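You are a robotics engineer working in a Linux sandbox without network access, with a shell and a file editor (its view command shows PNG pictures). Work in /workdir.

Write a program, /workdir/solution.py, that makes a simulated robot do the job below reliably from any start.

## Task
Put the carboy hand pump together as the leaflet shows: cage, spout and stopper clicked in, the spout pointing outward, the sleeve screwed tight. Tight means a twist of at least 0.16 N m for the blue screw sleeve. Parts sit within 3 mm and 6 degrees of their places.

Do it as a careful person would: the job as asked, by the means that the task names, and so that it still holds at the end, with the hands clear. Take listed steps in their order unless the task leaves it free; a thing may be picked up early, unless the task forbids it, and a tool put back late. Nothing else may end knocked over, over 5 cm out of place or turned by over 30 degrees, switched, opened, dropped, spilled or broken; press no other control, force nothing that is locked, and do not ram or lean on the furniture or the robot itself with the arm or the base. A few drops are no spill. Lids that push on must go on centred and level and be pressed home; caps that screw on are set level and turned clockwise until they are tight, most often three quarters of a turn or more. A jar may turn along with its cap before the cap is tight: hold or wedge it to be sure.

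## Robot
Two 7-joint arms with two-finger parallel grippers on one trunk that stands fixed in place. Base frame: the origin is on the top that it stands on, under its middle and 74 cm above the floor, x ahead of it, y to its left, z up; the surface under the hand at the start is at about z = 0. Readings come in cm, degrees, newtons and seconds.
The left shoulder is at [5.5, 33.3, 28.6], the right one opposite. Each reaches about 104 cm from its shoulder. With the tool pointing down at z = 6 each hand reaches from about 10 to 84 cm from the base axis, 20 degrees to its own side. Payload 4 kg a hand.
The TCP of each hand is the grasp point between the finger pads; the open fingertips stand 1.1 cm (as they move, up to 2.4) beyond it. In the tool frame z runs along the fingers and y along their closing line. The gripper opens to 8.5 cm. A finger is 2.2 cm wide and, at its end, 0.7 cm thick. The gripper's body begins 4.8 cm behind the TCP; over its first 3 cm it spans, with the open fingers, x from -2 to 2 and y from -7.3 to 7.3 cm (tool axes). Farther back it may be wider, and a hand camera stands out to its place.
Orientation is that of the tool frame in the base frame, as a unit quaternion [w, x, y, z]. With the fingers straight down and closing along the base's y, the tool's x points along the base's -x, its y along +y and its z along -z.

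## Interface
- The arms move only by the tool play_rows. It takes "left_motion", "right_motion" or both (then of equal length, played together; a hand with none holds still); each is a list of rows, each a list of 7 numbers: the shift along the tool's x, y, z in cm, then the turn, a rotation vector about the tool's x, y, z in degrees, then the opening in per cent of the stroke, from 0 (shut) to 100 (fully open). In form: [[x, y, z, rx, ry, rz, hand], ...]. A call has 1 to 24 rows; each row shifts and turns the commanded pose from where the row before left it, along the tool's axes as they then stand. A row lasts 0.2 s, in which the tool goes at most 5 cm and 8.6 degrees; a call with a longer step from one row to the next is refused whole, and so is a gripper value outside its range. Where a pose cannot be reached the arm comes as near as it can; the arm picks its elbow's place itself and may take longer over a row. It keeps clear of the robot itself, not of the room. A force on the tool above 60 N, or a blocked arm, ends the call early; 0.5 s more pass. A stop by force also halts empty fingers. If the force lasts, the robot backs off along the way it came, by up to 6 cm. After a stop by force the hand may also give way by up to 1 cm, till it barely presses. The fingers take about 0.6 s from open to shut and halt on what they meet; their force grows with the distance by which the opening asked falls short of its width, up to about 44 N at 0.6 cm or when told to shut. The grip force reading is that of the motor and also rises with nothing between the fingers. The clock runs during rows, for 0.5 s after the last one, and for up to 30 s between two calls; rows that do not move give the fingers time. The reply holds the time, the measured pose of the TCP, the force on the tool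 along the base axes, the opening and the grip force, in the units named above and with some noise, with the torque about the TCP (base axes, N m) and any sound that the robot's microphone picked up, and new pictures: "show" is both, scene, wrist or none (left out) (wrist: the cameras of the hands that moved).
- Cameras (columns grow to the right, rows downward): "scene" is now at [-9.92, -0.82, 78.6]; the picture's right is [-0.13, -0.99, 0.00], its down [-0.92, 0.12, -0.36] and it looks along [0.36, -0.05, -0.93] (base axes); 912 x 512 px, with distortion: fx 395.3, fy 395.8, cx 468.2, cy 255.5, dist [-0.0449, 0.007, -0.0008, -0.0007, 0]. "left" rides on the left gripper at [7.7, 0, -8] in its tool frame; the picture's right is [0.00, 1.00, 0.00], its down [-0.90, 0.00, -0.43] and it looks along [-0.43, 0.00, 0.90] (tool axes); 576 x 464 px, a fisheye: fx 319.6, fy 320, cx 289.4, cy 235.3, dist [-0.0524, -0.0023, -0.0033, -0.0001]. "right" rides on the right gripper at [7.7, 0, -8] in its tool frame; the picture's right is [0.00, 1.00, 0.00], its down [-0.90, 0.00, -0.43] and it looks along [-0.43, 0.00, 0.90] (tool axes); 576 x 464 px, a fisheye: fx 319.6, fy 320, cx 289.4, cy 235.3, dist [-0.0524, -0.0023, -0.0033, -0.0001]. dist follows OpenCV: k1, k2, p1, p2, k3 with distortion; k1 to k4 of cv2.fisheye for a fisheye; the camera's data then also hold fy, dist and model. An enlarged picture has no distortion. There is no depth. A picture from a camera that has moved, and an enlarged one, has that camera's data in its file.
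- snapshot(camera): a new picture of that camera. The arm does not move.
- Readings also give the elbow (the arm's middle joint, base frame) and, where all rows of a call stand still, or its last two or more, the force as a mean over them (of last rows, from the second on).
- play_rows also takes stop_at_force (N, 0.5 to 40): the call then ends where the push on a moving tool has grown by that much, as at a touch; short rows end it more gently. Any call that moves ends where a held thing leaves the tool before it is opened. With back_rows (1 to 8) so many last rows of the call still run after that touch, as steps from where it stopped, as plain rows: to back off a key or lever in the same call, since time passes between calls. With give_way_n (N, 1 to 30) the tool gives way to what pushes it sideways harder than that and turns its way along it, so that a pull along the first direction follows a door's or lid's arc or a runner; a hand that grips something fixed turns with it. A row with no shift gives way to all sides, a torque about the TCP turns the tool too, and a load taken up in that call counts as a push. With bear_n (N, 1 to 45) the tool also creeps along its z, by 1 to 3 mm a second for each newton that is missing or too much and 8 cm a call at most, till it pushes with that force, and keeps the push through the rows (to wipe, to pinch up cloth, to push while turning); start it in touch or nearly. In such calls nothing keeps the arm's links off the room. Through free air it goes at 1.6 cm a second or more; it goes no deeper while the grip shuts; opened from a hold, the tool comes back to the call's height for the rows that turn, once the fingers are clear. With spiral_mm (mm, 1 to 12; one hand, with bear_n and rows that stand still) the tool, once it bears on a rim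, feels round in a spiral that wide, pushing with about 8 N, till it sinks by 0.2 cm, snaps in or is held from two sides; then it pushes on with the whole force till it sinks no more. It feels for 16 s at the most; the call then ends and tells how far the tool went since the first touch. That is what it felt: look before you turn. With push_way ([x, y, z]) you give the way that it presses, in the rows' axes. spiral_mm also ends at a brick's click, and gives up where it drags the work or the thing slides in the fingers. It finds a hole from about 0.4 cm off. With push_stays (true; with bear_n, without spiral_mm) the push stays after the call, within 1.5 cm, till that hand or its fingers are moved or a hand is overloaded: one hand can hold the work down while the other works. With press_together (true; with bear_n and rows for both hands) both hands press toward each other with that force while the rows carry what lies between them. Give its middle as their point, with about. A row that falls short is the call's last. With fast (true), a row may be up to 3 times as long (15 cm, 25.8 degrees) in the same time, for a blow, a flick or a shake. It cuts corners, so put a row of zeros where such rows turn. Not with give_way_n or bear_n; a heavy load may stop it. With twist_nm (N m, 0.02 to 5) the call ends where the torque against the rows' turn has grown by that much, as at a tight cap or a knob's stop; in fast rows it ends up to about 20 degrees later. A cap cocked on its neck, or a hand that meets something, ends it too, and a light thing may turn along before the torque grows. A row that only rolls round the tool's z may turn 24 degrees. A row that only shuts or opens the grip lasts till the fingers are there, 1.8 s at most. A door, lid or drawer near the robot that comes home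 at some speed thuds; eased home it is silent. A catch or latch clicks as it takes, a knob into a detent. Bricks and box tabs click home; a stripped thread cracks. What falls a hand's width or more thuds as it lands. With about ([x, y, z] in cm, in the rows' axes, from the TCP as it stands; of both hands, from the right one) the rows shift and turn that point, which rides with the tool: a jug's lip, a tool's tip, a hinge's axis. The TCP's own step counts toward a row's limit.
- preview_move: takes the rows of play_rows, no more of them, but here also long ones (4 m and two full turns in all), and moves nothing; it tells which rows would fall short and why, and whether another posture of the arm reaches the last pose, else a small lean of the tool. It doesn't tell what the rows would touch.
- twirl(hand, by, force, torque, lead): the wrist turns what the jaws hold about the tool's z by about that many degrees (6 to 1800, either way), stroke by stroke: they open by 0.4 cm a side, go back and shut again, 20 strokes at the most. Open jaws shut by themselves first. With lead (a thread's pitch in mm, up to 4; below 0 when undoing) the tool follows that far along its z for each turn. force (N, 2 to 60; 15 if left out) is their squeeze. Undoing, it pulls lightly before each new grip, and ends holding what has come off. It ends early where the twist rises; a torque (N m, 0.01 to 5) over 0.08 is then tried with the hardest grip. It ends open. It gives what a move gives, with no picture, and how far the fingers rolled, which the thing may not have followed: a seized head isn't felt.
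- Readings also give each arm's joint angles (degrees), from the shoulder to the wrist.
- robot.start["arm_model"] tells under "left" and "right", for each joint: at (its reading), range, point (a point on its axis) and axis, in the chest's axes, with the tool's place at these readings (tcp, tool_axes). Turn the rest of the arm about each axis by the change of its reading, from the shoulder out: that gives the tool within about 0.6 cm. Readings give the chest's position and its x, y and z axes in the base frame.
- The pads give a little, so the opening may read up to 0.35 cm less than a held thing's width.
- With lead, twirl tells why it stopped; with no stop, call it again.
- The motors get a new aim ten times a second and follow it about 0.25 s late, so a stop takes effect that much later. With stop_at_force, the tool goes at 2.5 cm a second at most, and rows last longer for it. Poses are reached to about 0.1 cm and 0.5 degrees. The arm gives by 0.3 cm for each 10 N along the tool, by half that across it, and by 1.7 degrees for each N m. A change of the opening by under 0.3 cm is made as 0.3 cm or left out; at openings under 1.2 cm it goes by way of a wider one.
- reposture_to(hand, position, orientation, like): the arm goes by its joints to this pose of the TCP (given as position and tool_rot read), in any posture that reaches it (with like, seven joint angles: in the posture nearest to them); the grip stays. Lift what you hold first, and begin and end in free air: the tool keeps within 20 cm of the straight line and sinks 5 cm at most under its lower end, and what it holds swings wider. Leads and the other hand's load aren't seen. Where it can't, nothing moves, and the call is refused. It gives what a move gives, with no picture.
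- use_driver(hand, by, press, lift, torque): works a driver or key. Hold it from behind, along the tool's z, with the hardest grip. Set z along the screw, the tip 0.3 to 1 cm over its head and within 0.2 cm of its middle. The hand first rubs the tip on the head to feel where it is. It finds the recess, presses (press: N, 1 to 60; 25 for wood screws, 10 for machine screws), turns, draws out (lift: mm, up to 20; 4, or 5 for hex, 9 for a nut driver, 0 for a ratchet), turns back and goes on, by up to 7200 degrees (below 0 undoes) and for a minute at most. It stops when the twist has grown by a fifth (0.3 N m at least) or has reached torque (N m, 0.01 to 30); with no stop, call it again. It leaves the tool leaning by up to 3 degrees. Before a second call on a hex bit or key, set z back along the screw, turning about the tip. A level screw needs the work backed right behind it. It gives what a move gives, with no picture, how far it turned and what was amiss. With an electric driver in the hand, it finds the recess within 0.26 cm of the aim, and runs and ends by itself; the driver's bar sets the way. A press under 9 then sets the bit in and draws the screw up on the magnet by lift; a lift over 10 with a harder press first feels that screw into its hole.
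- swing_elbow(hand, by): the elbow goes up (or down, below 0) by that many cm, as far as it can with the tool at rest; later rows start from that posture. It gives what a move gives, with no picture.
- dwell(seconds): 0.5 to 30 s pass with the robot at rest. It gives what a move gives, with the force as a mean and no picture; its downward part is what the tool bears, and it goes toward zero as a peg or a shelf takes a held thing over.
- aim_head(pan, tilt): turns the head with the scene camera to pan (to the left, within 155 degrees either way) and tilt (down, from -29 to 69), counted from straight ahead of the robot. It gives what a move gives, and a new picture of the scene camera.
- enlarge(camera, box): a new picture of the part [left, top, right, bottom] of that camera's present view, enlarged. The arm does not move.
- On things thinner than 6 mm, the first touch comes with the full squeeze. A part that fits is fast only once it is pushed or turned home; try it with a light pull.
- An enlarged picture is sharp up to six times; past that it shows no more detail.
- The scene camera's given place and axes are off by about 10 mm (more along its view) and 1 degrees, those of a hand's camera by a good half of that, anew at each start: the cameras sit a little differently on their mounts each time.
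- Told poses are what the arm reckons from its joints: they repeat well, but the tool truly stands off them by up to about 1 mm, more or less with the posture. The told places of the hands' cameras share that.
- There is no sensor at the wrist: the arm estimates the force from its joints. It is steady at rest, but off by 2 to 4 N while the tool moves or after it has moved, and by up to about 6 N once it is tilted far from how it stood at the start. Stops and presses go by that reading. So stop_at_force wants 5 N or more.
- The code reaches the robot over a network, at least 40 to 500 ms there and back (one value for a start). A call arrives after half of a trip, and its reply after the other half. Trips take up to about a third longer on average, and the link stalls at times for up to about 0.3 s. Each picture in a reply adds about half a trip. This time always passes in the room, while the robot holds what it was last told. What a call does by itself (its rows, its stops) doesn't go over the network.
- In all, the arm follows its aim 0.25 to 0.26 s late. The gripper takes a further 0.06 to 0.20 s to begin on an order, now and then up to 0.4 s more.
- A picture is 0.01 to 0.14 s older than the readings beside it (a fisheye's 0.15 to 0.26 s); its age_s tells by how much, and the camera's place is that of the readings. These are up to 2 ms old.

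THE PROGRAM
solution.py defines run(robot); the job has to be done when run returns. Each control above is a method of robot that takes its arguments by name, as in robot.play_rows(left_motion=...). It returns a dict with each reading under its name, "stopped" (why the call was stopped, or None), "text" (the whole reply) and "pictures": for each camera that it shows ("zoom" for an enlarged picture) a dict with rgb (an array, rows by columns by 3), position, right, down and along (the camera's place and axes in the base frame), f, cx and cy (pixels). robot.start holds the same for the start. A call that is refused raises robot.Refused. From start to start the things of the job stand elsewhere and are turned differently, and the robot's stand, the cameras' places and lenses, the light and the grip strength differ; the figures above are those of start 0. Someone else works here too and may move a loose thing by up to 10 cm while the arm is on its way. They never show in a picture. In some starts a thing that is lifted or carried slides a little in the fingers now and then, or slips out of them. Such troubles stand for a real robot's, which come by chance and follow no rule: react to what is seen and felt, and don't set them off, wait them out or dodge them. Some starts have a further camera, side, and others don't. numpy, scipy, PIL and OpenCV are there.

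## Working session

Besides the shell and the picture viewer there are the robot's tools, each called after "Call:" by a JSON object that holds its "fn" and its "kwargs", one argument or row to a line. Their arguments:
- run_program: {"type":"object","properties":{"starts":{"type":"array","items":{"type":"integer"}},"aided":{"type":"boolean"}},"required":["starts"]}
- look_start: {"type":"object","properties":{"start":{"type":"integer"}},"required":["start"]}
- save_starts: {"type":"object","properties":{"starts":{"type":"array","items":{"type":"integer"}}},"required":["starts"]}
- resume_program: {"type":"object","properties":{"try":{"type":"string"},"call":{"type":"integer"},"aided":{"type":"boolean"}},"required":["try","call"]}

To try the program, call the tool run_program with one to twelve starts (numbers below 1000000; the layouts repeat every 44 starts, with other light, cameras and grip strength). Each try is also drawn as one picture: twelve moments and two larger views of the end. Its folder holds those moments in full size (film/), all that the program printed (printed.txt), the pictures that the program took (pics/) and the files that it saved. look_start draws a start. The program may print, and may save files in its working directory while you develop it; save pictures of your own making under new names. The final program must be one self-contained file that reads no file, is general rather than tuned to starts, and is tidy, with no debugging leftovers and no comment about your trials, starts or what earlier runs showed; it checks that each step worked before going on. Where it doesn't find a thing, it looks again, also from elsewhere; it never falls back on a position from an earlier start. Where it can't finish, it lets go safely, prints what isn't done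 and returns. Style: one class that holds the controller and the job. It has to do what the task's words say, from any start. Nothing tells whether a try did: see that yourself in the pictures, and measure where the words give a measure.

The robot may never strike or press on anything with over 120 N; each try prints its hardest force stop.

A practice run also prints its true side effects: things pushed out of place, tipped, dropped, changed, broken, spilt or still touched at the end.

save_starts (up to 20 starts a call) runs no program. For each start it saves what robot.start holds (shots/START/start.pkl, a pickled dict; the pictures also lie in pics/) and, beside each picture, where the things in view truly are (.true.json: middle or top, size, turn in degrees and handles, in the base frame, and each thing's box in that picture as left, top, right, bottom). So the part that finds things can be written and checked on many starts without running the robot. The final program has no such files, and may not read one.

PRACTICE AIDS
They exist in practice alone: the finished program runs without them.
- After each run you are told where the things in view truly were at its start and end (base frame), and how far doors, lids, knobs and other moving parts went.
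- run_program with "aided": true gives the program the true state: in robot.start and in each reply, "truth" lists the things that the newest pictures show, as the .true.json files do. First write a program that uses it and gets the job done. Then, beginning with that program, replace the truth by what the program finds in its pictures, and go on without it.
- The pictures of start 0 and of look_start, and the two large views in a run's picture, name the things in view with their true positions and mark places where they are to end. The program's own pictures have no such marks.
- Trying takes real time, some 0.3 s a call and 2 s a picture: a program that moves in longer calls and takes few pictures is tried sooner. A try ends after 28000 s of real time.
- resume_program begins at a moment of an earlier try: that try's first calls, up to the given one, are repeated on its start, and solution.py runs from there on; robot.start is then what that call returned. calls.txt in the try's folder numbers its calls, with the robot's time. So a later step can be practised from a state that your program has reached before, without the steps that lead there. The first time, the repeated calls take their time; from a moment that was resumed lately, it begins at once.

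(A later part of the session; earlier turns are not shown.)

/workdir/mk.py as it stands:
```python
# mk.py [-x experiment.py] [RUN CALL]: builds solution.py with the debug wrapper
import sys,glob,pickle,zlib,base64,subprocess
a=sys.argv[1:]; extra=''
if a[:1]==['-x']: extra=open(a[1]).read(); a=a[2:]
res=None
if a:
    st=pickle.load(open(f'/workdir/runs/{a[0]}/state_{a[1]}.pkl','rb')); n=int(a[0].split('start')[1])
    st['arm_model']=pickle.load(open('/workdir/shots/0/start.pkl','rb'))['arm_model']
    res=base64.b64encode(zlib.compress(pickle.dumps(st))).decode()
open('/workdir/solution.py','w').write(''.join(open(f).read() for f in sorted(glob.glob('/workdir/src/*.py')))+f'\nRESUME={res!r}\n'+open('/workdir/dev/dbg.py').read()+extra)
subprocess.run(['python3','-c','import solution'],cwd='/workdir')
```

```bash
cd /workdir; cat src/f_job.py
```

```text
    # Planning

    def picks(self, name, fitting=True):
        """The ways to take a part up, the best first. After setbacks their order is shaken up."""
        found, pose, luck = [], self.poses[name], np.random.default_rng(self.setbacks)
        for hand in OTHER:
            obstacles = np.r_[self.obstacles([name]), self.parked(OTHER[hand])]
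            for grip in grips(name, fitting):
                poses = twins(name, pose) @ grip.pose
                hover = max(4, self.surface(name)[:, 2].max() - poses[:, 2, 3].max() + 4.9)
                for spare in (1.3, .6):
                    stance = self.stance(hand, poses, [grip.width + spare, grip.width + .2], obstacles, hover)
                    if stance:
                        cost = grip.drawback + stance.cost + 2 * (1.3 - spare) + luck.random() * self.setbacks / 2
                        found.append(Record(cost=cost, hand=hand, grip=grip, stance=stance, like=stance.joints,
                                            opening=grip.width + spare))
                        break
        return sorted(found, key=lambda pick: pick.cost)

    def steadied(self, name):
        """Whether the work at this part's seat needs the other hand."""
        return name in ('spout', 'stopper') or name == 'sleeve' and name in self.fitted

    def workplace(self, hand, name, body, least=.12):
        """The other hand's stance, if it is needed, and what is then in this hand's way; None if there is no room."""
        obstacles = self.obstacles([name], body=body)
        if not self.steadied(name):
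            return None, np.r_[obstacles, self.parked(OTHER[hand])]
        poses, width = steadying(name)
        column = limb(*carry(body, [(PARTS[name].seat[0, 3], 0, z) for z in (20, 40)]), 6.5)
        hold = self.stance(OTHER[hand], [body @ pose for pose in poses], [width + 1.6],
                           np.r_[obstacles, self.parked(hand), column], 6, along=True, least=least)
        if hold is None:
            return None
        coming = arm_spheres(self.arms[OTHER[hand]], *forward(self.arms[OTHER[hand]], hold.above)) + [0, 0, 0, 2]
        return hold, np.r_[obstacles, coming, self.arm_at(OTHER[hand], hold.joints, 3, hold.pose) + [0, 0, 0, .4]]

    def placing(self, hand, name, grip, body, obstacles, like, least=.12):
        """The stance in which the hand has this grip on the part in its seat; None if there is none."""
        seats = twins(name, body @ self.fitted.get(name, PARTS[name].seat))
        return self.stance(hand, seats @ grip.pose, [grip.width + .9, grip.width + .1], obstacles,
                           min(PARTS[name].entry + 3, 6 if name in self.fitted else np.inf),
                           roll=grip.roll, least=least, like=like)

    def pump_goals(self, turns):
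        """Poses in which the pump may stand, turned by one of these angles, and the trouble of bringing it there."""
        body = self.poses['body']
        yield 0, body
        around, pump = self.obstacles(['body']), spheres(self.surface('body', np.eye(4))[::7], .3)
        around = around[(norm(around[:, :2] - body[:2, 3], axis=1) < 27) & (around[:, 2] < 20)]
        steps = [np.r_[x, y, 0, 0, 0, turn] for x, y, turn in product([-8, -4, 0, 4], [-8, -4, 0, 4, 8], turns)]
        for trouble, step in sorted(((1 + abs(step[5]) / 180 + norm(step[:2]) / 3, step) for step in steps),
                                    key=lambda entry: entry[0])[1:]:
            if self.on_table(nudge(body, step)[:3, 3]) and all(
                    sphere_gap(np.c_[carry(nudge(body, step * share), pump[:, :3]), pump[:, 3]], around) > .5
                    for share in (1, .75, .5, .25)):
                yield trouble, nudge(body, step)

    def plan(self, name, options, reluctance=1):
        """The best of these hands and grips for work at the part's seat, and where the pump has to stand for it."""
        best = None
        for trouble, body in self.pump_goals(range(-165, 166, 15) if self.steadied(name) else ()) if options else ():
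            if best and trouble * reluctance + options[0].cost + .7 >= best.cost:
                break
            for hand in OTHER:
                own = [option for option in options if option.hand == hand]
                place = own and self.workplace(hand, name, body)
                for option in own if place else ():
                    cost = trouble * reluctance + option.cost + (place[0].cost if place[0] else 0)
                    if best and cost >= best.cost:
                        break
                    stance = self.placing(hand, name, option.grip, body, place[1], option.like)
                    if stance and (best is None or cost + stance.cost < best.cost):
                        best = Record(cost=cost + stance.cost, option=option, hand=hand, stance=stance, hold=place[0],
                                      body=body if trouble else None)
        return best

    def arrange(self, name, options):
        """Plans work at the part's seat and brings the pump to where that needs it; None if there is no way."""
        for reluctance in (1, 4, 10, 30):
            plan = self.plan(name, options(), reluctance)
            if plan is None or plan.body is None:
                return plan
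            self.move_pump(plan.body)
        raise Setback('the pump does not come to stand right')

    def arrange_empty(self, name, some_grips):
        """The plan for work on a part that is in its seat, with one of these grips."""
        options = [Record(cost=grip.drawback, hand=hand, grip=grip, like=None)
                   for grip in sorted(some_grips, key=lambda grip: grip.drawback) for hand in OTHER]
        plan = self.arrange(name, lambda: options)
        if plan is None:
            raise Setback(f'no hand can get at the {name}')
        return plan

    def free_spots(self, name, landing, near):
        """This landing of the part at free places, the near ones first."""
        if name == 'spout' and lean_of(landing) < 1:
            return [] if self.stand is None else self.stand @ TURNS[::2]
        obstacles, size = self.obstacles([name]), np.ptp(SKINS[name], axis=0).max() / 2
        obstacles, spots = obstacles[obstacles[:, 2] < 12], []
        for place in sorted(grid(np.arange(18, 76, 2.), np.arange(-50, 51, 2.)), key=lambda spot: norm(spot - near)):
            gap = (norm(obstacles[:, :2] - place[:2], axis=1) - obstacles[:, 3]).min()
            if (gap > size + 4 and all(norm(place - spot) > 7 for spot in spots)
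                    and all(self.on_table(place + offset) for offset in grid([-5, 5], [-5, 5]))):
                spots.append(place)
        return [shift(*place[:2], self.floor(shift(*place))) @ turn @ landing
                for place in spots[:8] for turn in TURNS[:1 if abs(landing[2, 2]) > .99 else None:2]]

    def relocations(self, name, below=np.inf):
        """The ways to take a loose part up and set it down at a free place, leaning less than this."""
        picks = self.picks(name, False)
        clutter = {hand: np.r_[self.obstacles([name]), self.parked(OTHER[hand])] for hand in OTHER}
        for landing in landings(name):
            ways = {}
            for pick in picks if lean_of(landing) < below else ():
                kind = pick.hand, pick.grip.width, *np.round(pick.grip.pose[2, :3], 2)
                if kind not in ways and can_land(name, landing, pick.grip):
                    ways[kind] = pick
            for goal in self.free_spots(name, landing, self.poses[name][:3, 3]) if ways else ():
                for way in ways.values():
                    if self.stance(way.hand, twins(name, goal) @ way.grip.pose, [way.grip.width + 1], clutter[way.hand], 5):
                        yield way, goal
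                        break

    def within_reach(self, name, pose):
        """Whether one grip would seat the part, or else turn it further upright, if it rested in this pose."""
        now, self.poses[name] = self.poses[name], pose
        handy = lean_of(now) > 30 and any(self.relocations(name, lean_of(now) - 30)) or self.plan(name, self.picks(name))
        self.poses[name] = now
        return bool(handy)

    # Handling parts

    def pick(self, name, way):
        hand, grip, stance = way.hand, way.grip, way.stance
        self.park(OTHER[hand])
        self.set_jaws(hand, way.opening)
        self.travel(hand, stance.above, stance.hover)
        self.look_at(hand, name)
        twin = twins(name, self.poses[name])[stance.index]
        target, hover = twin @ grip.pose, stance.hover[2, 3] - stance.pose[2, 3]
        change = difference(stance.pose, target)
        if norm(change[:3]) > .6 or norm(change[3:]) > 8:
            raise Setback(f'the {name} has moved')
        self.ease(hand, raised(target, hover))
        self.ease(hand, target)
        self.set_jaws(hand, 0)
        del self.poses[name]
        if abs(self.width(hand) - grip.width) > .35:
            raise Setback(f'the fingers missed the {name}')
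        pose = inverse(self.tcp(hand)) @ twin
        pose[1, 3] = inverse(grip.pose)[1, 3]
        self.held[hand] = Record(name=name, pose=pose, width=grip.width)
        self.glide(hand, raised(self.tcp(hand), hover), 1)
        self.check_hold(hand)

    def see_load(self, hand):
        """Sees how the held part sits in the fingers, which may hide the spout; tells whether it is there."""
        load, tcp = self.held[hand], self.tcp(hand)
        pose = tcp @ load.pose
        fit = self.fit_held(self.zoom(hand, carry(pose, SKINS[load.name]), .9), load.name, pose)
        if fit:
            load.pose = inverse(tcp) @ fit.pose
        return (fit is not None or load.name == 'spout') and abs(self.width(hand) - load.width) < .45

    def check_hold(self, hand):
        if not self.see_load(hand):
            raise Setback(f'the {self.held[hand].name} has slipped')

    def fit_held(self, view, name, pose):
        """The fit of a part between the fingers: as it was gripped or, if that matches less well, slid."""
        def best_of(steps, axes, slack):
            return max((fit_edges(view, SHAPES[name], shift(*axes[:3, :3] @ step) @ pose, [*slack, .3, .5, .3], axes,
                                  reach=.12) for step in steps), key=lambda each: each.score)

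        fit = best_of(grid([0, -.15, .15], 0), view.tcp, [.15, .1, .05])
        strayed = norm(difference(pose, fit.pose)[:3]) > .18
        if strayed or fit.quality < .88:
            plumb = view.tcp @ spin(y=np.degrees(np.arctan2(-view.tcp[2, 0], -view.tcp[2, 2])))
            slid = best_of(grid(0, 0, np.arange(-1.2 if fit.quality < .6 else .3, 2.2, .3)), plumb, [.06, .1, .2])
            if (slid.score - fit.score) / (abs(fit.score) + 2) > (-.1 if strayed else .18):
                fit = slid
        return fit if fit.quality > .45 else None

    def let_go(self, hand, height, along=False):
        """Opens the fingers a little and draws the hand back."""
        self.set_jaws(hand, self.width(hand) + 1)
        self.held[hand] = None
        self.glide(hand, self.tcp(hand) @ shift(z=-height) if along else raised(self.tcp(hand), height), 1.5)

    def put_down(self, hand, goal):
        """Sets the held part down in this resting pose, if the hand can; tells whether it did."""
        name, width = self.held[hand].name, self.width(hand)
        stance = self.stance(hand, twins(name, goal) @ inverse(self.held[hand].pose), [width + 1, width + .1],
                             np.r_[self.obstacles(), self.parked(OTHER[hand])], 5, least=-.05, like=self.joints(hand))
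        if stance is None or self.route(hand, stance.above) is None:
            return False
        self.travel(hand, stance.above, stance.hover)
        self.see_load(hand)
        target = twins(name, goal)[stance.index] @ inverse(self.held[hand].pose)
        self.ease(hand, raised(target, 5))
        self.feel_down(hand, target, .05)
        if name == 'spout' and lean_of(goal) < 10 and self.tcp(hand)[2, 3] - target[2, 3] > 1:
            self.bear_down(hand, 9, np.zeros((2, 6)), spiral_mm=5)
        self.let_go(hand, 7)
        self.poses[name] = goal
        self.look_at(hand, name, unsure=True)
        return True

    def relay(self, name):
        """Turns a loose part further upright or moves it to a handier place; tells whether there was a way."""
        lean = lean_of(self.poses[name])
        for way, goal in self.relocations(name, np.inf if lean < 30 else lean + 5):
            if lean_of(goal) < lean - 30 or self.within_reach(name, goal):
                self.pick(name, way)
                if not self.put_down(way.hand, goal):
                    raise Setback(f'the {name} cannot be set down as planned')
                return True
        return False

    def approach_pump(self, hand, stance):
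        """Takes a hand to where it can go into this stance, and makes sure that the pump still stands there."""
        self.travel(hand, stance.above, stance.hover)
        before = self.poses['body']
        change = self.look_at(hand, 'body')
        if norm(change[:3]) > 1 or abs(change[5]) > 10:
            raise Setback('the body has moved')
        return self.poses['body'] @ inverse(before) @ stance.pose

    def steady(self, hand, name, stance):
        """Pinches the pump so that it stays put while the other hand works."""
        poses, width = steadying(name)
        self.set_jaws(hand, width + 1.6)
        self.approach_pump(hand, stance)
        target = self.poses['body'] @ poses[stance.index]
        self.ease(hand, target @ shift(z=-5))
        self.ease(hand, target)
        self.set_jaws(hand, 0)
        self.holder = hand
        if abs(self.width(hand) - width) > .35:
            raise Setback('the steadying hand missed its hold')

    def release_pump(self):
        """Takes the steadying hand, if there is one, off the pump."""
        hand, self.holder = self.holder, None
        if hand:
            self.let_go(hand, 6, along=True)

    def take_stand(self, name, plan, opening):
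        """Brings both hands to where the plan for a seated part has them; gives the working hand's target."""
        before = self.poses['body']
        if plan.hold:
            self.park(plan.hand)
            self.steady(OTHER[plan.hand], name, plan.hold)
        else:
            self.park(OTHER[plan.hand])
        self.set_jaws(plan.hand, opening)
        self.approach_pump(plan.hand, plan.stance)
        return self.poses['body'] @ inverse(before) @ plan.stance.pose

    def press(self, hand, limit):
        """Pushes down harder and harder till something snaps in; tells whether it did."""
        snaps = self.snaps
        for force in (*range(12, limit - 2, 6), limit):
            self.bear_down(hand, force)
            if self.snaps > snaps:
                break
        self.rise(hand, .03 * force)
        return self.snaps > snaps

    def press_with_tips(self, name):
        """Presses a part home with shut fingertips; tells whether it snapped in."""
< truncated lines 274-313 >
...       change = self.look_at(hand, 'body')
        if norm(change[:3]) > 1.2 or abs(change[5]) > 12:
            raise Setback('the body has moved')

    def insert(self, hand, stance):
        """Lines the held part up with its seat by sight and lowers it in, feeling for the hole if it catches."""
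        load = self.held[hand]
        spec = PARTS[load.name]
        for attempt in range(3):
            self.peek(hand)
            seat = twins(load.name, self.poses['body'] @ spec.seat)[stance.index]
            self.ease(hand, raised(seat @ inverse(load.pose), spec.entry + 2.5))
            self.check_hold(hand)
            target = seat @ inverse(load.pose)
            self.ease(hand, raised(target, spec.entry + .9))
            touched = self.feel_down(hand, target, .6)
            if (attempt or self.holder) and self.tcp(hand)[2, 3] - target[2, 3] > spec.slack:
                self.bear_down(hand, 9, np.zeros((2, 6)), spiral_mm=2 + attempt)
            if touched and self.tcp(hand)[2, 3] - target[2, 3] < spec.slack and self.width(hand) > load.width - .45:
                return
            self.glide(hand, raised(target, spec.entry + 3), .5)
        raise Setback(f'the {load.name} does not go in')

    def inspect(self, hand, name):
        """The fit of a part on the pump, with how far it is off in the body's axes and whether it counts as seated."""
        self.peek(hand, name)
        body = self.poses['body']
        seat = body @ self.fitted[name]
        view = self.zoom(hand, carry(seat, SKINS[name]), 1.2)
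        others = self.screens(name, view.eye[:3, 3], carry(seat, MIDDLES[name]))
        slack = [.05, .05, .5, 2, 2, 10 if name == 'spout' else .1]
        fit = max((fit_edges(view, SHAPES[name], raised(seat, height), slack, others=others)
                   for height in (0, .35, .7)), key=lambda each: each.quality)
        fit.share = colour_share(view, name, fit.pose, others)
        fit.error = difference(self.fitted[name], inverse(body) @ fit.pose)
        askew = fit.error[2] > PARTS[name].slack + .15 or fit.error[2] > .1 and norm(fit.error[3:5]) > 6
        fit.seated = fit.share > .4 and not (askew and fit.quality > .7)
        return fit

    def confirm(self, hand, name):
        """Makes sure that a part is seen in its seat. One that sits askew or lies elsewhere counts as loose again."""
        if self.inspect(hand, name).seated or self.clicked[name]:
            return
        fit = self.inspect(self.face(name) or hand, name)
        if fit.seated:
            return
        if fit.share > .4:
            self.poses[name] = fit.pose
        else:
            self.survey([name])
        if name in self.poses:
            del self.fitted[name]
            raise Setback(f'the {name} is not in its seat')

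    def look_in_seat(self, name):
        """Counts a part that is nowhere on the table as fitted, if it shows in its seat."""
        seated, self.fitted[name], self.clicked[name] = False, PARTS[name].seat, False
        try:
            hand = self.face(name)
            fit = hand and self.inspect(hand, name)
            if fit and fit.share > .4 and fit.quality > .6:
                seated = fit.seated
                self.poses.update({} if seated else {name: fit.pose})
        finally:
            if not seated:
                del self.fitted[name]

    # Turning the sleeve and the pump

    def close_on_pump(self, hand):
        self.set_jaws(hand, 0)
        if abs(self.width(hand) - PARTS['sleeve'].width) > .35:
            raise Setback('the fingers missed the pump')

    def take_pump(self, hand, stance):
        """Grips the pump in this stance, by its sleeve or its neck; gives the hand."""
        self.park(OTHER[hand])
        self.set_jaws(hand, 7.6)
        target = self.approach_pump(hand, stance)
        self.ease(hand, target @ shift(z=-5))
        self.ease(hand, target)
        self.close_on_pump(hand)
        return hand

    def take_sleeve(self, angle):
        """Grips the sleeve so as to roll it clockwise by this angle or a part of it; gives the hand and that roll."""
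        pump = spheres(self.surface('body'), .03)
        poses = twins('sleeve', self.pose_of('sleeve')) @ SLEEVE_GRIP.pose
        poses = [pose for pose in poses if gripper_gap(pose, 7.6, pump, 0) > .5]
        for roll in angle * np.array([1, .6, .3]):
            choice = self.handiest(poses, 7.6, ['body'], 6, roll=roll, least=.5)
            if choice:
                return self.take_pump(*choice), roll
        raise Setback('no hand can turn the sleeve')

    @staticmethod
    def rolls(angle, step=20):
        """Rows that roll the tool by this angle: clockwise from above, when it points down."""
        count = int(abs(angle) / step) + 1
        return np.tile([0, 0, 0, 0, 0, angle / count], (count, 1))

    def run_down(self, angle):
        """Notes that the sleeve went on by this angle."""
        self.fitted['sleeve'] = shift(z=max(SLEEVE_HOME, self.fitted['sleeve'][2, 3] - angle / 360 * THREAD_PITCH))

    def run_sleeve(self):
        """One long stroke of the sleeve with one hand; tells whether the body has begun to turn along."""
        hand, roll = self.take_sleeve(270)
        self.bear_down(hand, 7, self.rolls(roll))
        self.let_go(hand, 6)
        followed = wrap(-self.look_at(hand, 'body', unsure=True)[5] - roll / 2) + roll / 2
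        self.run_down(roll - followed)
        return followed > 20 and self.fitted['sleeve'][2, 3] < SLEEVE_HOME + .5

    def move_pump(self, goal):
        """Lifts the pump a little by its sleeve and sets it down in this pose."""
        for _ in range(6):
            step = difference(self.poses['body'], goal)
            if norm(step[:3]) < .8 and abs(step[5]) < 5:
                return
            hand, roll = self.take_sleeve(-np.clip(step[5], -170, 170))
            grip = inverse(self.tcp(hand)) @ self.poses['body']
            target = nudge(self.tcp(hand), np.r_[step[:2], 0, 0, 0, -roll])
            self.rise(hand, .6)
            self.glide(hand, raised(target, .6), 1, stop_at_force=15)
            self.feel_down(hand, raised(self.tcp(hand), -.6), 0)
            self.poses['body'] = standing(self.tcp(hand) @ grip)
            self.let_go(hand, 6)
            self.look_at(hand, 'body', unsure=True)
        raise Setback('the pump does not come along')

    def make_room(self, name):
        """Slides the pump by its neck away from a loose part; tells whether there was a way."""
        body, others = self.poses['body'], self.obstacles(['body'])
        poses = [body @ shift(z=5.8) @ tool(heading, pitch) @ shift(z=.8 - fingertip(6))
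                 for heading in range(0, 360, 15) for pitch in (0, 25, 50)]
        goals = [goal for _, goal in self.pump_goals([0]) if self.apart(name, 'body', goal) > self.apart(name, 'body') + 2]
        for goal in sorted(goals, key=lambda goal: -min(6, self.apart(name, 'body', goal))):
            way = goal @ inverse(body)
            choice = self.handiest([pose for pose in poses if all(gripper_gap(way @ pose @ shift(z=back), 7.6, others, 0) > .3
                                                                  for back in (0, -7))], 7.6, hover=7, along=True)
            if choice:
                hand = self.take_pump(*choice)
                self.glide(hand, raised(way @ self.tcp(hand), .1), .6, stop_at_force=15)
                self.poses['body'] = way @ self.poses['body']
                self.let_go(hand, 7, along=True)
                self.look_at(hand, 'body', unsure=True)
                return True
        return False

    def wind_up(self, hand):
        """One stroke against the steadying hand, which gauges the twist; tells whether the sleeve came tight."""
        other, loads, turned = OTHER[hand], [], 0
        across = self.poses['body'][:3, 1]
        self.close_on_pump(hand)
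        self.rise(hand, -.12)
        idle = self.force(other) @ across
        while turned < TIGHTENING_STROKE:
            step = 8 if loads and loads[-1] < 1.5 else 3
            self.play(hand, self.rolls(step))
            turned += step
            loads.append(self.force(other) @ across - idle)
            if loads[-1] > TIGHT_PUSH:
                break
        self.set_jaws(hand, 7.6)
        self.run_down(turned)
        if loads[-1] <= TIGHT_PUSH:
            self.play(hand, self.rolls(-turned))
            self.rise(hand, .12)
        return loads[-1] > TIGHT_PUSH

    def screw_sleeve(self):
        """Runs the sleeve down till the body turns along, then tightens it against the other hand."""
        any(self.run_sleeve() for _ in range(8))
        plan = self.arrange_empty('sleeve', [SLEEVE_GRIP])
        hand, target = plan.hand, self.take_stand('sleeve', plan, 7.6)
        self.ease(hand, raised(target, 5))
        self.ease(hand, target)
        tight = any(self.wind_up(hand) for _ in range(40))
        self.rise(hand, 6)
        self.release_pump()
        self.fitted['sleeve'] = shift(z=SLEEVE_HOME)
        if not tight or self.inspect(hand, 'sleeve').error[2] > .3:
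            raise Setback('the sleeve does not screw home')

    # The job

    def fetch(self, name):
        """Takes the part up in a grip that it can be seated with; gives the hand."""
        hand = (self.setbacks or name == 'stopper' or lean_of(self.poses[name]) > 10) and self.face(name)
        if hand:
            self.look_at(hand, name, unsure=True)
        for _ in range(6):
            plan = self.arrange(name, lambda: self.picks(name))
            if plan:
                self.pick(name, plan.option)
                return plan.hand
            gaps = {each: self.apart(name, each) for each in self.poses if each == name or each != 'spout'}
            if not any(self.make_room(name) if each == 'body' else self.relay(each)
                       for each in sorted(gaps, key=gaps.get) if gaps[each] < 5):
                break
        raise Setback(f'the {name} cannot be taken up')

    def fit(self, name):
        """Takes a part to its seat and leaves it there."""
        spec, hand = PARTS[name], self.fetch(name)
        stance, hold = self.carry_to_pump(hand)
        if hold:
            self.steady(OTHER[hand], name, hold)
        snaps = self.snaps
        self.insert(hand, stance)
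        if hold and self.snaps == snaps and lean_of(self.tcp(hand)) > 145:
            self.press(hand, 36)
        self.let_go(hand, max(4, np.ptp(SKINS[name][:, 2]) - spec.heights[0] + 2))
        self.fitted[name] = spec.seat
        self.clicked[name] = self.snaps > snaps
        self.release_pump()
        self.confirm(hand, name)

    def find_missing(self, needed):
        """If the place of a needed part is not known, looks for all parts whose places are not known."""
        known = {*self.poses, *self.fitted, *(load.name for load in self.held.values() if load)}
        if not known.issuperset(needed):
            self.survey([name for name in PARTS if name not in known])

    def step(self, name):
        """Does what is still to do for one part."""
        if self.setbacks in (2, 5):
            self.survey([each for each in PARTS if each not in self.fitted])
        self.find_missing(['body', name])
        if 'body' in self.poses and name not in self.poses and name not in self.fitted:
            self.look_in_seat(name)
        if 'body' not in self.poses or name not in self.poses and name not in self.fitted:
            raise Setback('it or the body is not to be seen')
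        if name not in self.fitted:
            self.fit(name)
        if name == 'sleeve':
            self.screw_sleeve()
        if PARTS[name].clicks and not self.clicked[name]:
            self.clicked[name] = self.press_with_tips(name)
            if not self.clicked[name]:
                raise Setback('it does not click in')

    def free_hands(self):
        """Lifts the hands clear of everything, sets down whatever they hold and opens them."""
        for hand in OTHER:
            if self.width(hand) < .5:
                self.held[hand] = None
            if self.held[hand]:
                lowest = carry(self.tcp(hand) @ self.held[hand].pose, SKINS[self.held[hand].name])[:, 2].min()
                self.rise(hand, max(0, 15 - lowest))
            elif self.tcp(hand)[2, 3] < 17 and hand != self.holder:
                self.rise(hand, .03 * max(0, self.force(hand)[2] - 5))
                self.set_jaws(hand, max(self.opening[hand], self.width(hand) + 1))
                self.glide(hand, self.tcp(hand) @ shift(z=-3), 1, stop_at_force=15)
                self.rise(hand, max(0, 17 - self.tcp(hand)[2, 3]))
        self.release_pump()
        for hand in OTHER:
            if self.held[hand]:
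                self.set_aside(hand)
            self.set_jaws(hand, max(self.opening[hand], 4))

    def set_aside(self, hand):
        """Sets the held part down at a free place, or failing that straight below."""
        load, place = self.held[hand], self.tcp(hand)[:3, 3] * [1, 1, 0]
        self.find_missing(['body'])
        self.park(OTHER[hand])
        if not any(self.put_down(hand, goal) for landing in landings(load.name)
                   if can_land(load.name, landing, grip_at(inverse(load.pose), load.width))
                   for goal in self.free_spots(load.name, landing, place)):
            self.glide(hand, raised(self.tcp(hand), 3 - self.tcp(hand)[2, 3]), .4, stop_at_force=6)
            self.let_go(hand, 14)

    def persist(self, what, action, tries):
        """Does the action, starting afresh with free hands after each setback; tells whether it got done."""
        for self.setbacks in range(tries):
            try:
                if self.setbacks:
                    self.free_hands()
                action()
                return True
            except TROUBLES as trouble:
                print(f'{what}: {trouble}')
        return False

    def draw_back(self):
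        self.free_hands()
        for hand in sorted(OTHER, key=lambda each: -self.tcp(each)[2, 3]):
            self.park(hand)

    def get_ready(self):
        """Lifts the hands over the leaflet, finds the body and calibrates both cameras on it."""
        for hand in OTHER:
            if self.top is None:
                self.rise(hand, max(0, 35 - self.tcp(hand)[2, 3]))
        self.survey(['body'])
        if 'body' not in self.poses or self.leaflet is None:
            raise Setback('the body or the leaflet is not to be seen')
        for hand in OTHER:
            if hand not in self.calibrated:
                self.calibrate(hand)
        self.find_missing(PARTS)

    def work(self):
        todo = list(ORDER)
        if self.persist('looking round', self.get_ready, 4):
            while todo and self.persist(todo[0], lambda: self.step(todo[0]), 8):
                todo.pop(0)
        self.persist('drawing back', self.draw_back, 3)
        print(f'Not done: {", ".join(todo)}.' if todo else 'The pump is put together.')


def run(robot):
    PumpFitter(robot).work()
```

```bash
cd /workdir; python3 mk.py; tail -5 solution.py; cat dev/dbg.py | head -150; sed -n 270,316p src/f_job.py
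```

```text
    globals()['print']=lambda *a,**k: builtins.print(*a,**k) if k else pr(*a)
    try: d.work()
    except Exception: print(traceback.format_exc()[-900:])
    d.say('WALL',{k:(n,round(t)) for k,(n,t) in d.wall.items()},'total',round(_time.time()-t0),'cpu',round(_time.process_time()-c0))
    pickle.dump(d.log,open('log.pkl','wb'))

# ---- development wrapper ----
import sys,pickle,traceback,zlib,base64,time as _time
np.set_printoptions(precision=2,suppress=True,linewidth=220)
_H={'valve':2,'cage':2.6,'bellows':4.6,'top':3.7,'sleeve':5.3,'stopper':2}
LIMIT=5500; TRIES=5
class Debug(PumpFitter):
    def persist(s,what,action,tries): return super().persist(what,action,min(tries,TRIES))
    def __init__(s,robot):
        s.t0=_time.time(); s.truth={}; s.wall={}; s.n=0; s.log=[]; s.lines=open('log.txt','w'); s.note(robot.start); super().__init__(robot)
    def say(s,*a):
        print(f'[{s.n}]',*a,file=s.lines,flush=True)
    def note(s,r):
        for t in r.get('truth',[]): s.truth[t['name'].split()[-1] if 'tray' not in t['name'] else t['name']]=t
    def true(s,k):
        t=s.truth.get(k)
        if t is None: return None
        c=np.array(t['centre'],float)
        if k=='body': return shift(c[0],c[1],0)@spin(z=t['yaw'])@shift(-.415)
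        if k=='spout': return shift(c[0],c[1],t['foot_top_z'][0])@spin(z=t['yaw'])@shift(-3.15)
        return shift(*c)@spin(z=t['yaw'])@spin(x=-t['tilt'])@shift(z=-_H[k]/2)
    def err(s,k,pose):
        T=s.true(k)
        if T is None: return ''
        if k in _H: return f"err {carry(pose,[0,0,_H[k]/2])-s.truth[k]['centre']} tilt {lean_of(pose):.0f}/{s.truth[k]['tilt']}"
        return f'err {difference(T,pose)[[0,1,2,5]]}'
    def call(s,control,**a):
        s.n+=1; t=_time.time()
        if t-s.t0>LIMIT: raise RuntimeError('dev time limit')
        try: r=super().call(control,**a)
        except Setback as e: s.say('REFUSED',e,a.get('like'),a.get('hand') and s.joints(a['hand'])); raise
        w=s.wall.setdefault(control,[0,0]); w[0]+=1; w[1]+=_time.time()-t
        s.note(r)
        extra=[l[:110] for l in r['text'].split('\n') if l.startswith(('heard','stopped')) and 'changed by as much' not in l]
        if extra: s.say(control,{k:v for k,v in a.items() if 'motion' not in k and k!='push_way'},extra)
        return r
    def view(s,hand,picture):
        v=super().view(hand,picture); v.n=s.n; v.k=s.k=getattr(s,'k',-1)+1; return v
    def keep(s,kind,name,view,pose,fit):
        s.log.append(dict(kind=kind,name=name,n=view.n,pose=pose,view={k:v for k,v in vars(view).items() if k not in('rgb','valid','maps')},gain=s.gains[view.hand],truth=s.true(name),fitted=dict(s.fitted),stand=s.stand,held={h:l and (l.name,s.tcp(h)@l.pose) for h,l in s.held.items()},q=fit and fit.quality))
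    def snapshot(s,hand):
        v=super().snapshot(hand); s.keep('snap','body',v,None,None); s.log[-1]['all']=dict(s.truth); return v
    def recognise(s,view,name,guesses,reach):
        f=super().recognise(view,name,guesses,reach)
        if f: s.say(f'see#{view.k}',view.hand[0],name,len(guesses),f.pose[:3,3],f'yaw {yaw_of(f.pose):.0f} lean {lean_of(f.pose):.0f} q {f.quality:.2f} share {f.share:.2f} sc {f.score:.1f}',s.err(name,f.pose))
        elif len(guesses)==1: s.say(f'unseen#{view.k}',name)
        s.keep('see',name,view,f.pose if f else guesses[0],f)
        return f
    def find_furniture(s,views):
        super().find_furniture(views)
        s.say('leaflet',None if s.leaflet is None else (s.leaflet[:2,3],round(yaw_of(s.leaflet))),'trays',[(t[:2,3],round(yaw_of(t))) for t in s.trays],[(t['centre'][:2],t['yaw']) for k,t in s.truth.items() if 'tray' in k or k=='leaflet'])
    def calibrate(s,hand):
        super().calibrate(hand); s.say('mount',hand,s.mount[hand],s.err('body',s.poses['body']))
    def route(s,hand,goal):
        t=_time.process_time(); p=super().route(hand,goal)
        s.say('route',hand,forward(s.arms[hand],goal)[0][:3,3],np.round(goal).astype(int),p and len(p),f'{_time.process_time()-t:.1f}s')
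        return p
    def plan(s,name,options,reluctance=1):
        t=_time.process_time(); p=super().plan(name,options,reluctance)
        s.say('PLAN',name,len(options),p and (p.hand,f'cost {p.cost:.1f} pitch {180-lean_of(p.option.grip.pose):.0f}',p.option.grip.pose[:3,3],None if p.body is None else difference(s.poses['body'],p.body)[[0,1,5]],p.hold and p.hold.index),f'{_time.process_time()-t:.1f}s')
        return p
    def pick(s,name,way):
        s.say('PICK',name,way.hand,f'open {way.opening:.1f} pitch {180-lean_of(way.grip.pose):.0f} lean {180-lean_of(way.stance.pose):.0f}'); super().pick(name,way)
    def put_down(s,hand,goal):
        r=super().put_down(hand,goal)
        if r: s.say('PUT',goal[:3,3],round(lean_of(goal)))
        return r
    def move_pump(s,goal):
        super().move_pump(goal); s.say('MOVED',difference(goal,s.poses['body']))
    def fit_held(s,view,name,pose):
        f=super().fit_held(view,name,pose); I=inverse(view.tcp)
        s.say(f'held#{view.k}',name,f'w {view.width}',f and (difference(I@pose,I@f.pose),f'q {f.quality:.2f}',s.err(name,f.pose)))
        s.keep('held',name,view,f.pose if f else pose,f); s.log[-1]['prior']=pose
        return f
    def glide(s,hand,target,step=2.,**o):
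        r=super().glide(hand,target,step,**o); d=difference(target,s.tcp(hand))
        if r or norm(d[:3])>.25 or step<.3: s.say('glide',hand,'STOP' if r else '','off',d[:3],'F',s.force(hand),'w',s.width(hand))
        return r
    def bear_down(s,hand,force,*a,**o):
        z=s.tcp(hand)[:3,3]; r=super().bear_down(hand,force,*a,**o); s.say('bear',hand,force,o,'moved',s.tcp(hand)[:3,3]-z,'F',s.force(hand),'other',s.force(OTHER[hand])); return r
    def inspect(s,hand,name):
        r=super().inspect(hand,name); t=s.truth.get(name); b=s.true('body')
        if hasattr(r,'view'): s.keep('seat',name,r.view,r.pose,r)
        s.say(f'SEAT#{s.k}',name,r.error,f'q {r.quality:.2f} share {r.share:.2f}',t and ('true',carry(inverse(b),t['centre']),t['tilt'],'yaw',wrap(t['yaw']-s.truth['body']['yaw']),'bodytilt',s.truth['body']['tilt'])); return r
    def run_sleeve(s):
        r=super().run_sleeve(); s.say('RUN',r,s.fitted['sleeve'][2,3],s.truth.get('sleeve',{}).get('centre')); return r
    def play(s,hand,steps,**o):
        r=super().play(hand,steps,**o)
        if getattr(s,'winding',0) and len(steps)==1 and steps[0][5]>1: s.winding.append((round(float(steps[0][5])),round(float(s.force(OTHER[hand])@s.poses['body'][:3,1]),1),s.state[hand+'_wrist_torque'][2],s.state[OTHER[hand]+'_wrist_torque'][2]))
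        return r
    def wind_up(s,hand):
        s.winding=[0]; r=super().wind_up(hand); s.say('WIND',r,s.winding[1:]); s.winding=0; return r
    def checkpoint(s):
        d={k:v for k,v in vars(s).items() if k not in('robot','t0','state','log','lines','wall','arms')}
        d['lens']={h:Record(**{k:(v.shape if k=='rgb' else v) for k,v in vars(l).items() if k not in('valid','maps')}) for h,l in s.lens.items()}
        pickle.dump(d,open(f'state_{s.n}.pkl','wb'))
    def step(s,name):
        s.say('STEP',name); s.checkpoint(); super().step(name)
    def get_ready(s):
        if not RESUME: super().get_ready()
    def free_hands(s):
        s.say('SETBACK'); super().free_hands()
import builtins
def run(robot):
    t0=_time.time(); c0=_time.process_time()
    if RESUME:
        st=pickle.loads(zlib.decompress(base64.b64decode(RESUME))); robot.start.setdefault('arm_model',st.pop('arm_model'))
    d=globals().get('Trial',Debug)(robot)
    if RESUME:
        vars(d).update(st); d.k=-1; d.note(robot.start)
        for l in d.lens.values(): l.rgb=np.zeros(l.rgb,np.float32)
    def pr(*a):
        builtins.print(f'[{d.n}]',*a); d.say('PRINT',*a)
        if sys.exc_info()[0] not in(None,Setback): d.say(traceback.format_exc()[-900:])
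    globals()['print']=lambda *a,**k: builtins.print(*a,**k) if k else pr(*a)
    try: d.work()
    except Exception: print(traceback.format_exc()[-900:])
    d.say('WALL',{k:(n,round(t)) for k,(n,t) in d.wall.items()},'total',round(_time.time()-t0),'cpu',round(_time.process_time()-c0))
    pickle.dump(d.log,open('log.pkl','wb'))
        return self.snaps > snaps

    def press_with_tips(self, name):
        """Presses a part home with shut fingertips; tells whether it snapped in."""
        plan = self.arrange_empty(name, presses(name))
        hand, target = plan.hand, self.take_stand(name, plan, 5)
        self.set_jaws(hand, 0)
        self.ease(hand, raised(target, 2.5))
        snaps = self.snaps
        self.feel_down(hand, target, 1.2)
        self.press(hand, 45)
        self.rise(hand, 5)
        self.set_jaws(hand, 5)
        self.release_pump()
        return self.snaps > snaps

    def carry_to_pump(self, hand):
        """Brings the held part above its seat; gives the stance, and that of the other hand if it is needed."""
        load = self.held[hand]
        for _ in range(3):
            place = self.workplace(hand, load.name, self.poses['body'], 0)
            stance = place and self.placing(hand, load.name, grip_at(inverse(load.pose), load.width),
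                                            self.poses['body'], place[1], self.joints(hand), 0)
            if stance is None:
                break
            self.travel(hand, stance.above, stance.hover)
            change = self.look_at(hand, 'body')
            if norm(change[:3]) < .8 and abs(change[5]) < 8:
                return stance, place[0]
        raise Setback(f'the {load.name} cannot be brought to its seat')

    def peek(self, hand, name='body'):
        """Looks at the pump from a little to the side, from where this part of it shows well."""
        gap, options = self.gauge(hand), []
        for offset in grid([0] if self.held[hand] else [0, 2.5], [3.5, -3.5]):
            pose = self.tcp(hand) @ shift(*offset)
            joints = self.posture_near(hand, pose, self.joints(hand))
            room = 0 if joints is None else gap(joints).min()
            if room > .8:
                hidden = 0 if self.held[hand] else self.hidden(name, pose, self.width(hand))
                options.append(Record(pose=pose, cost=hidden - room / 20))
        if options:
            self.ease(hand, min(options, key=lambda option: option.cost).pose)
        change = self.look_at(hand, 'body')
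        if norm(change[:3]) > 1.2 or abs(change[5]) > 12:
            raise Setback('the body has moved')
```

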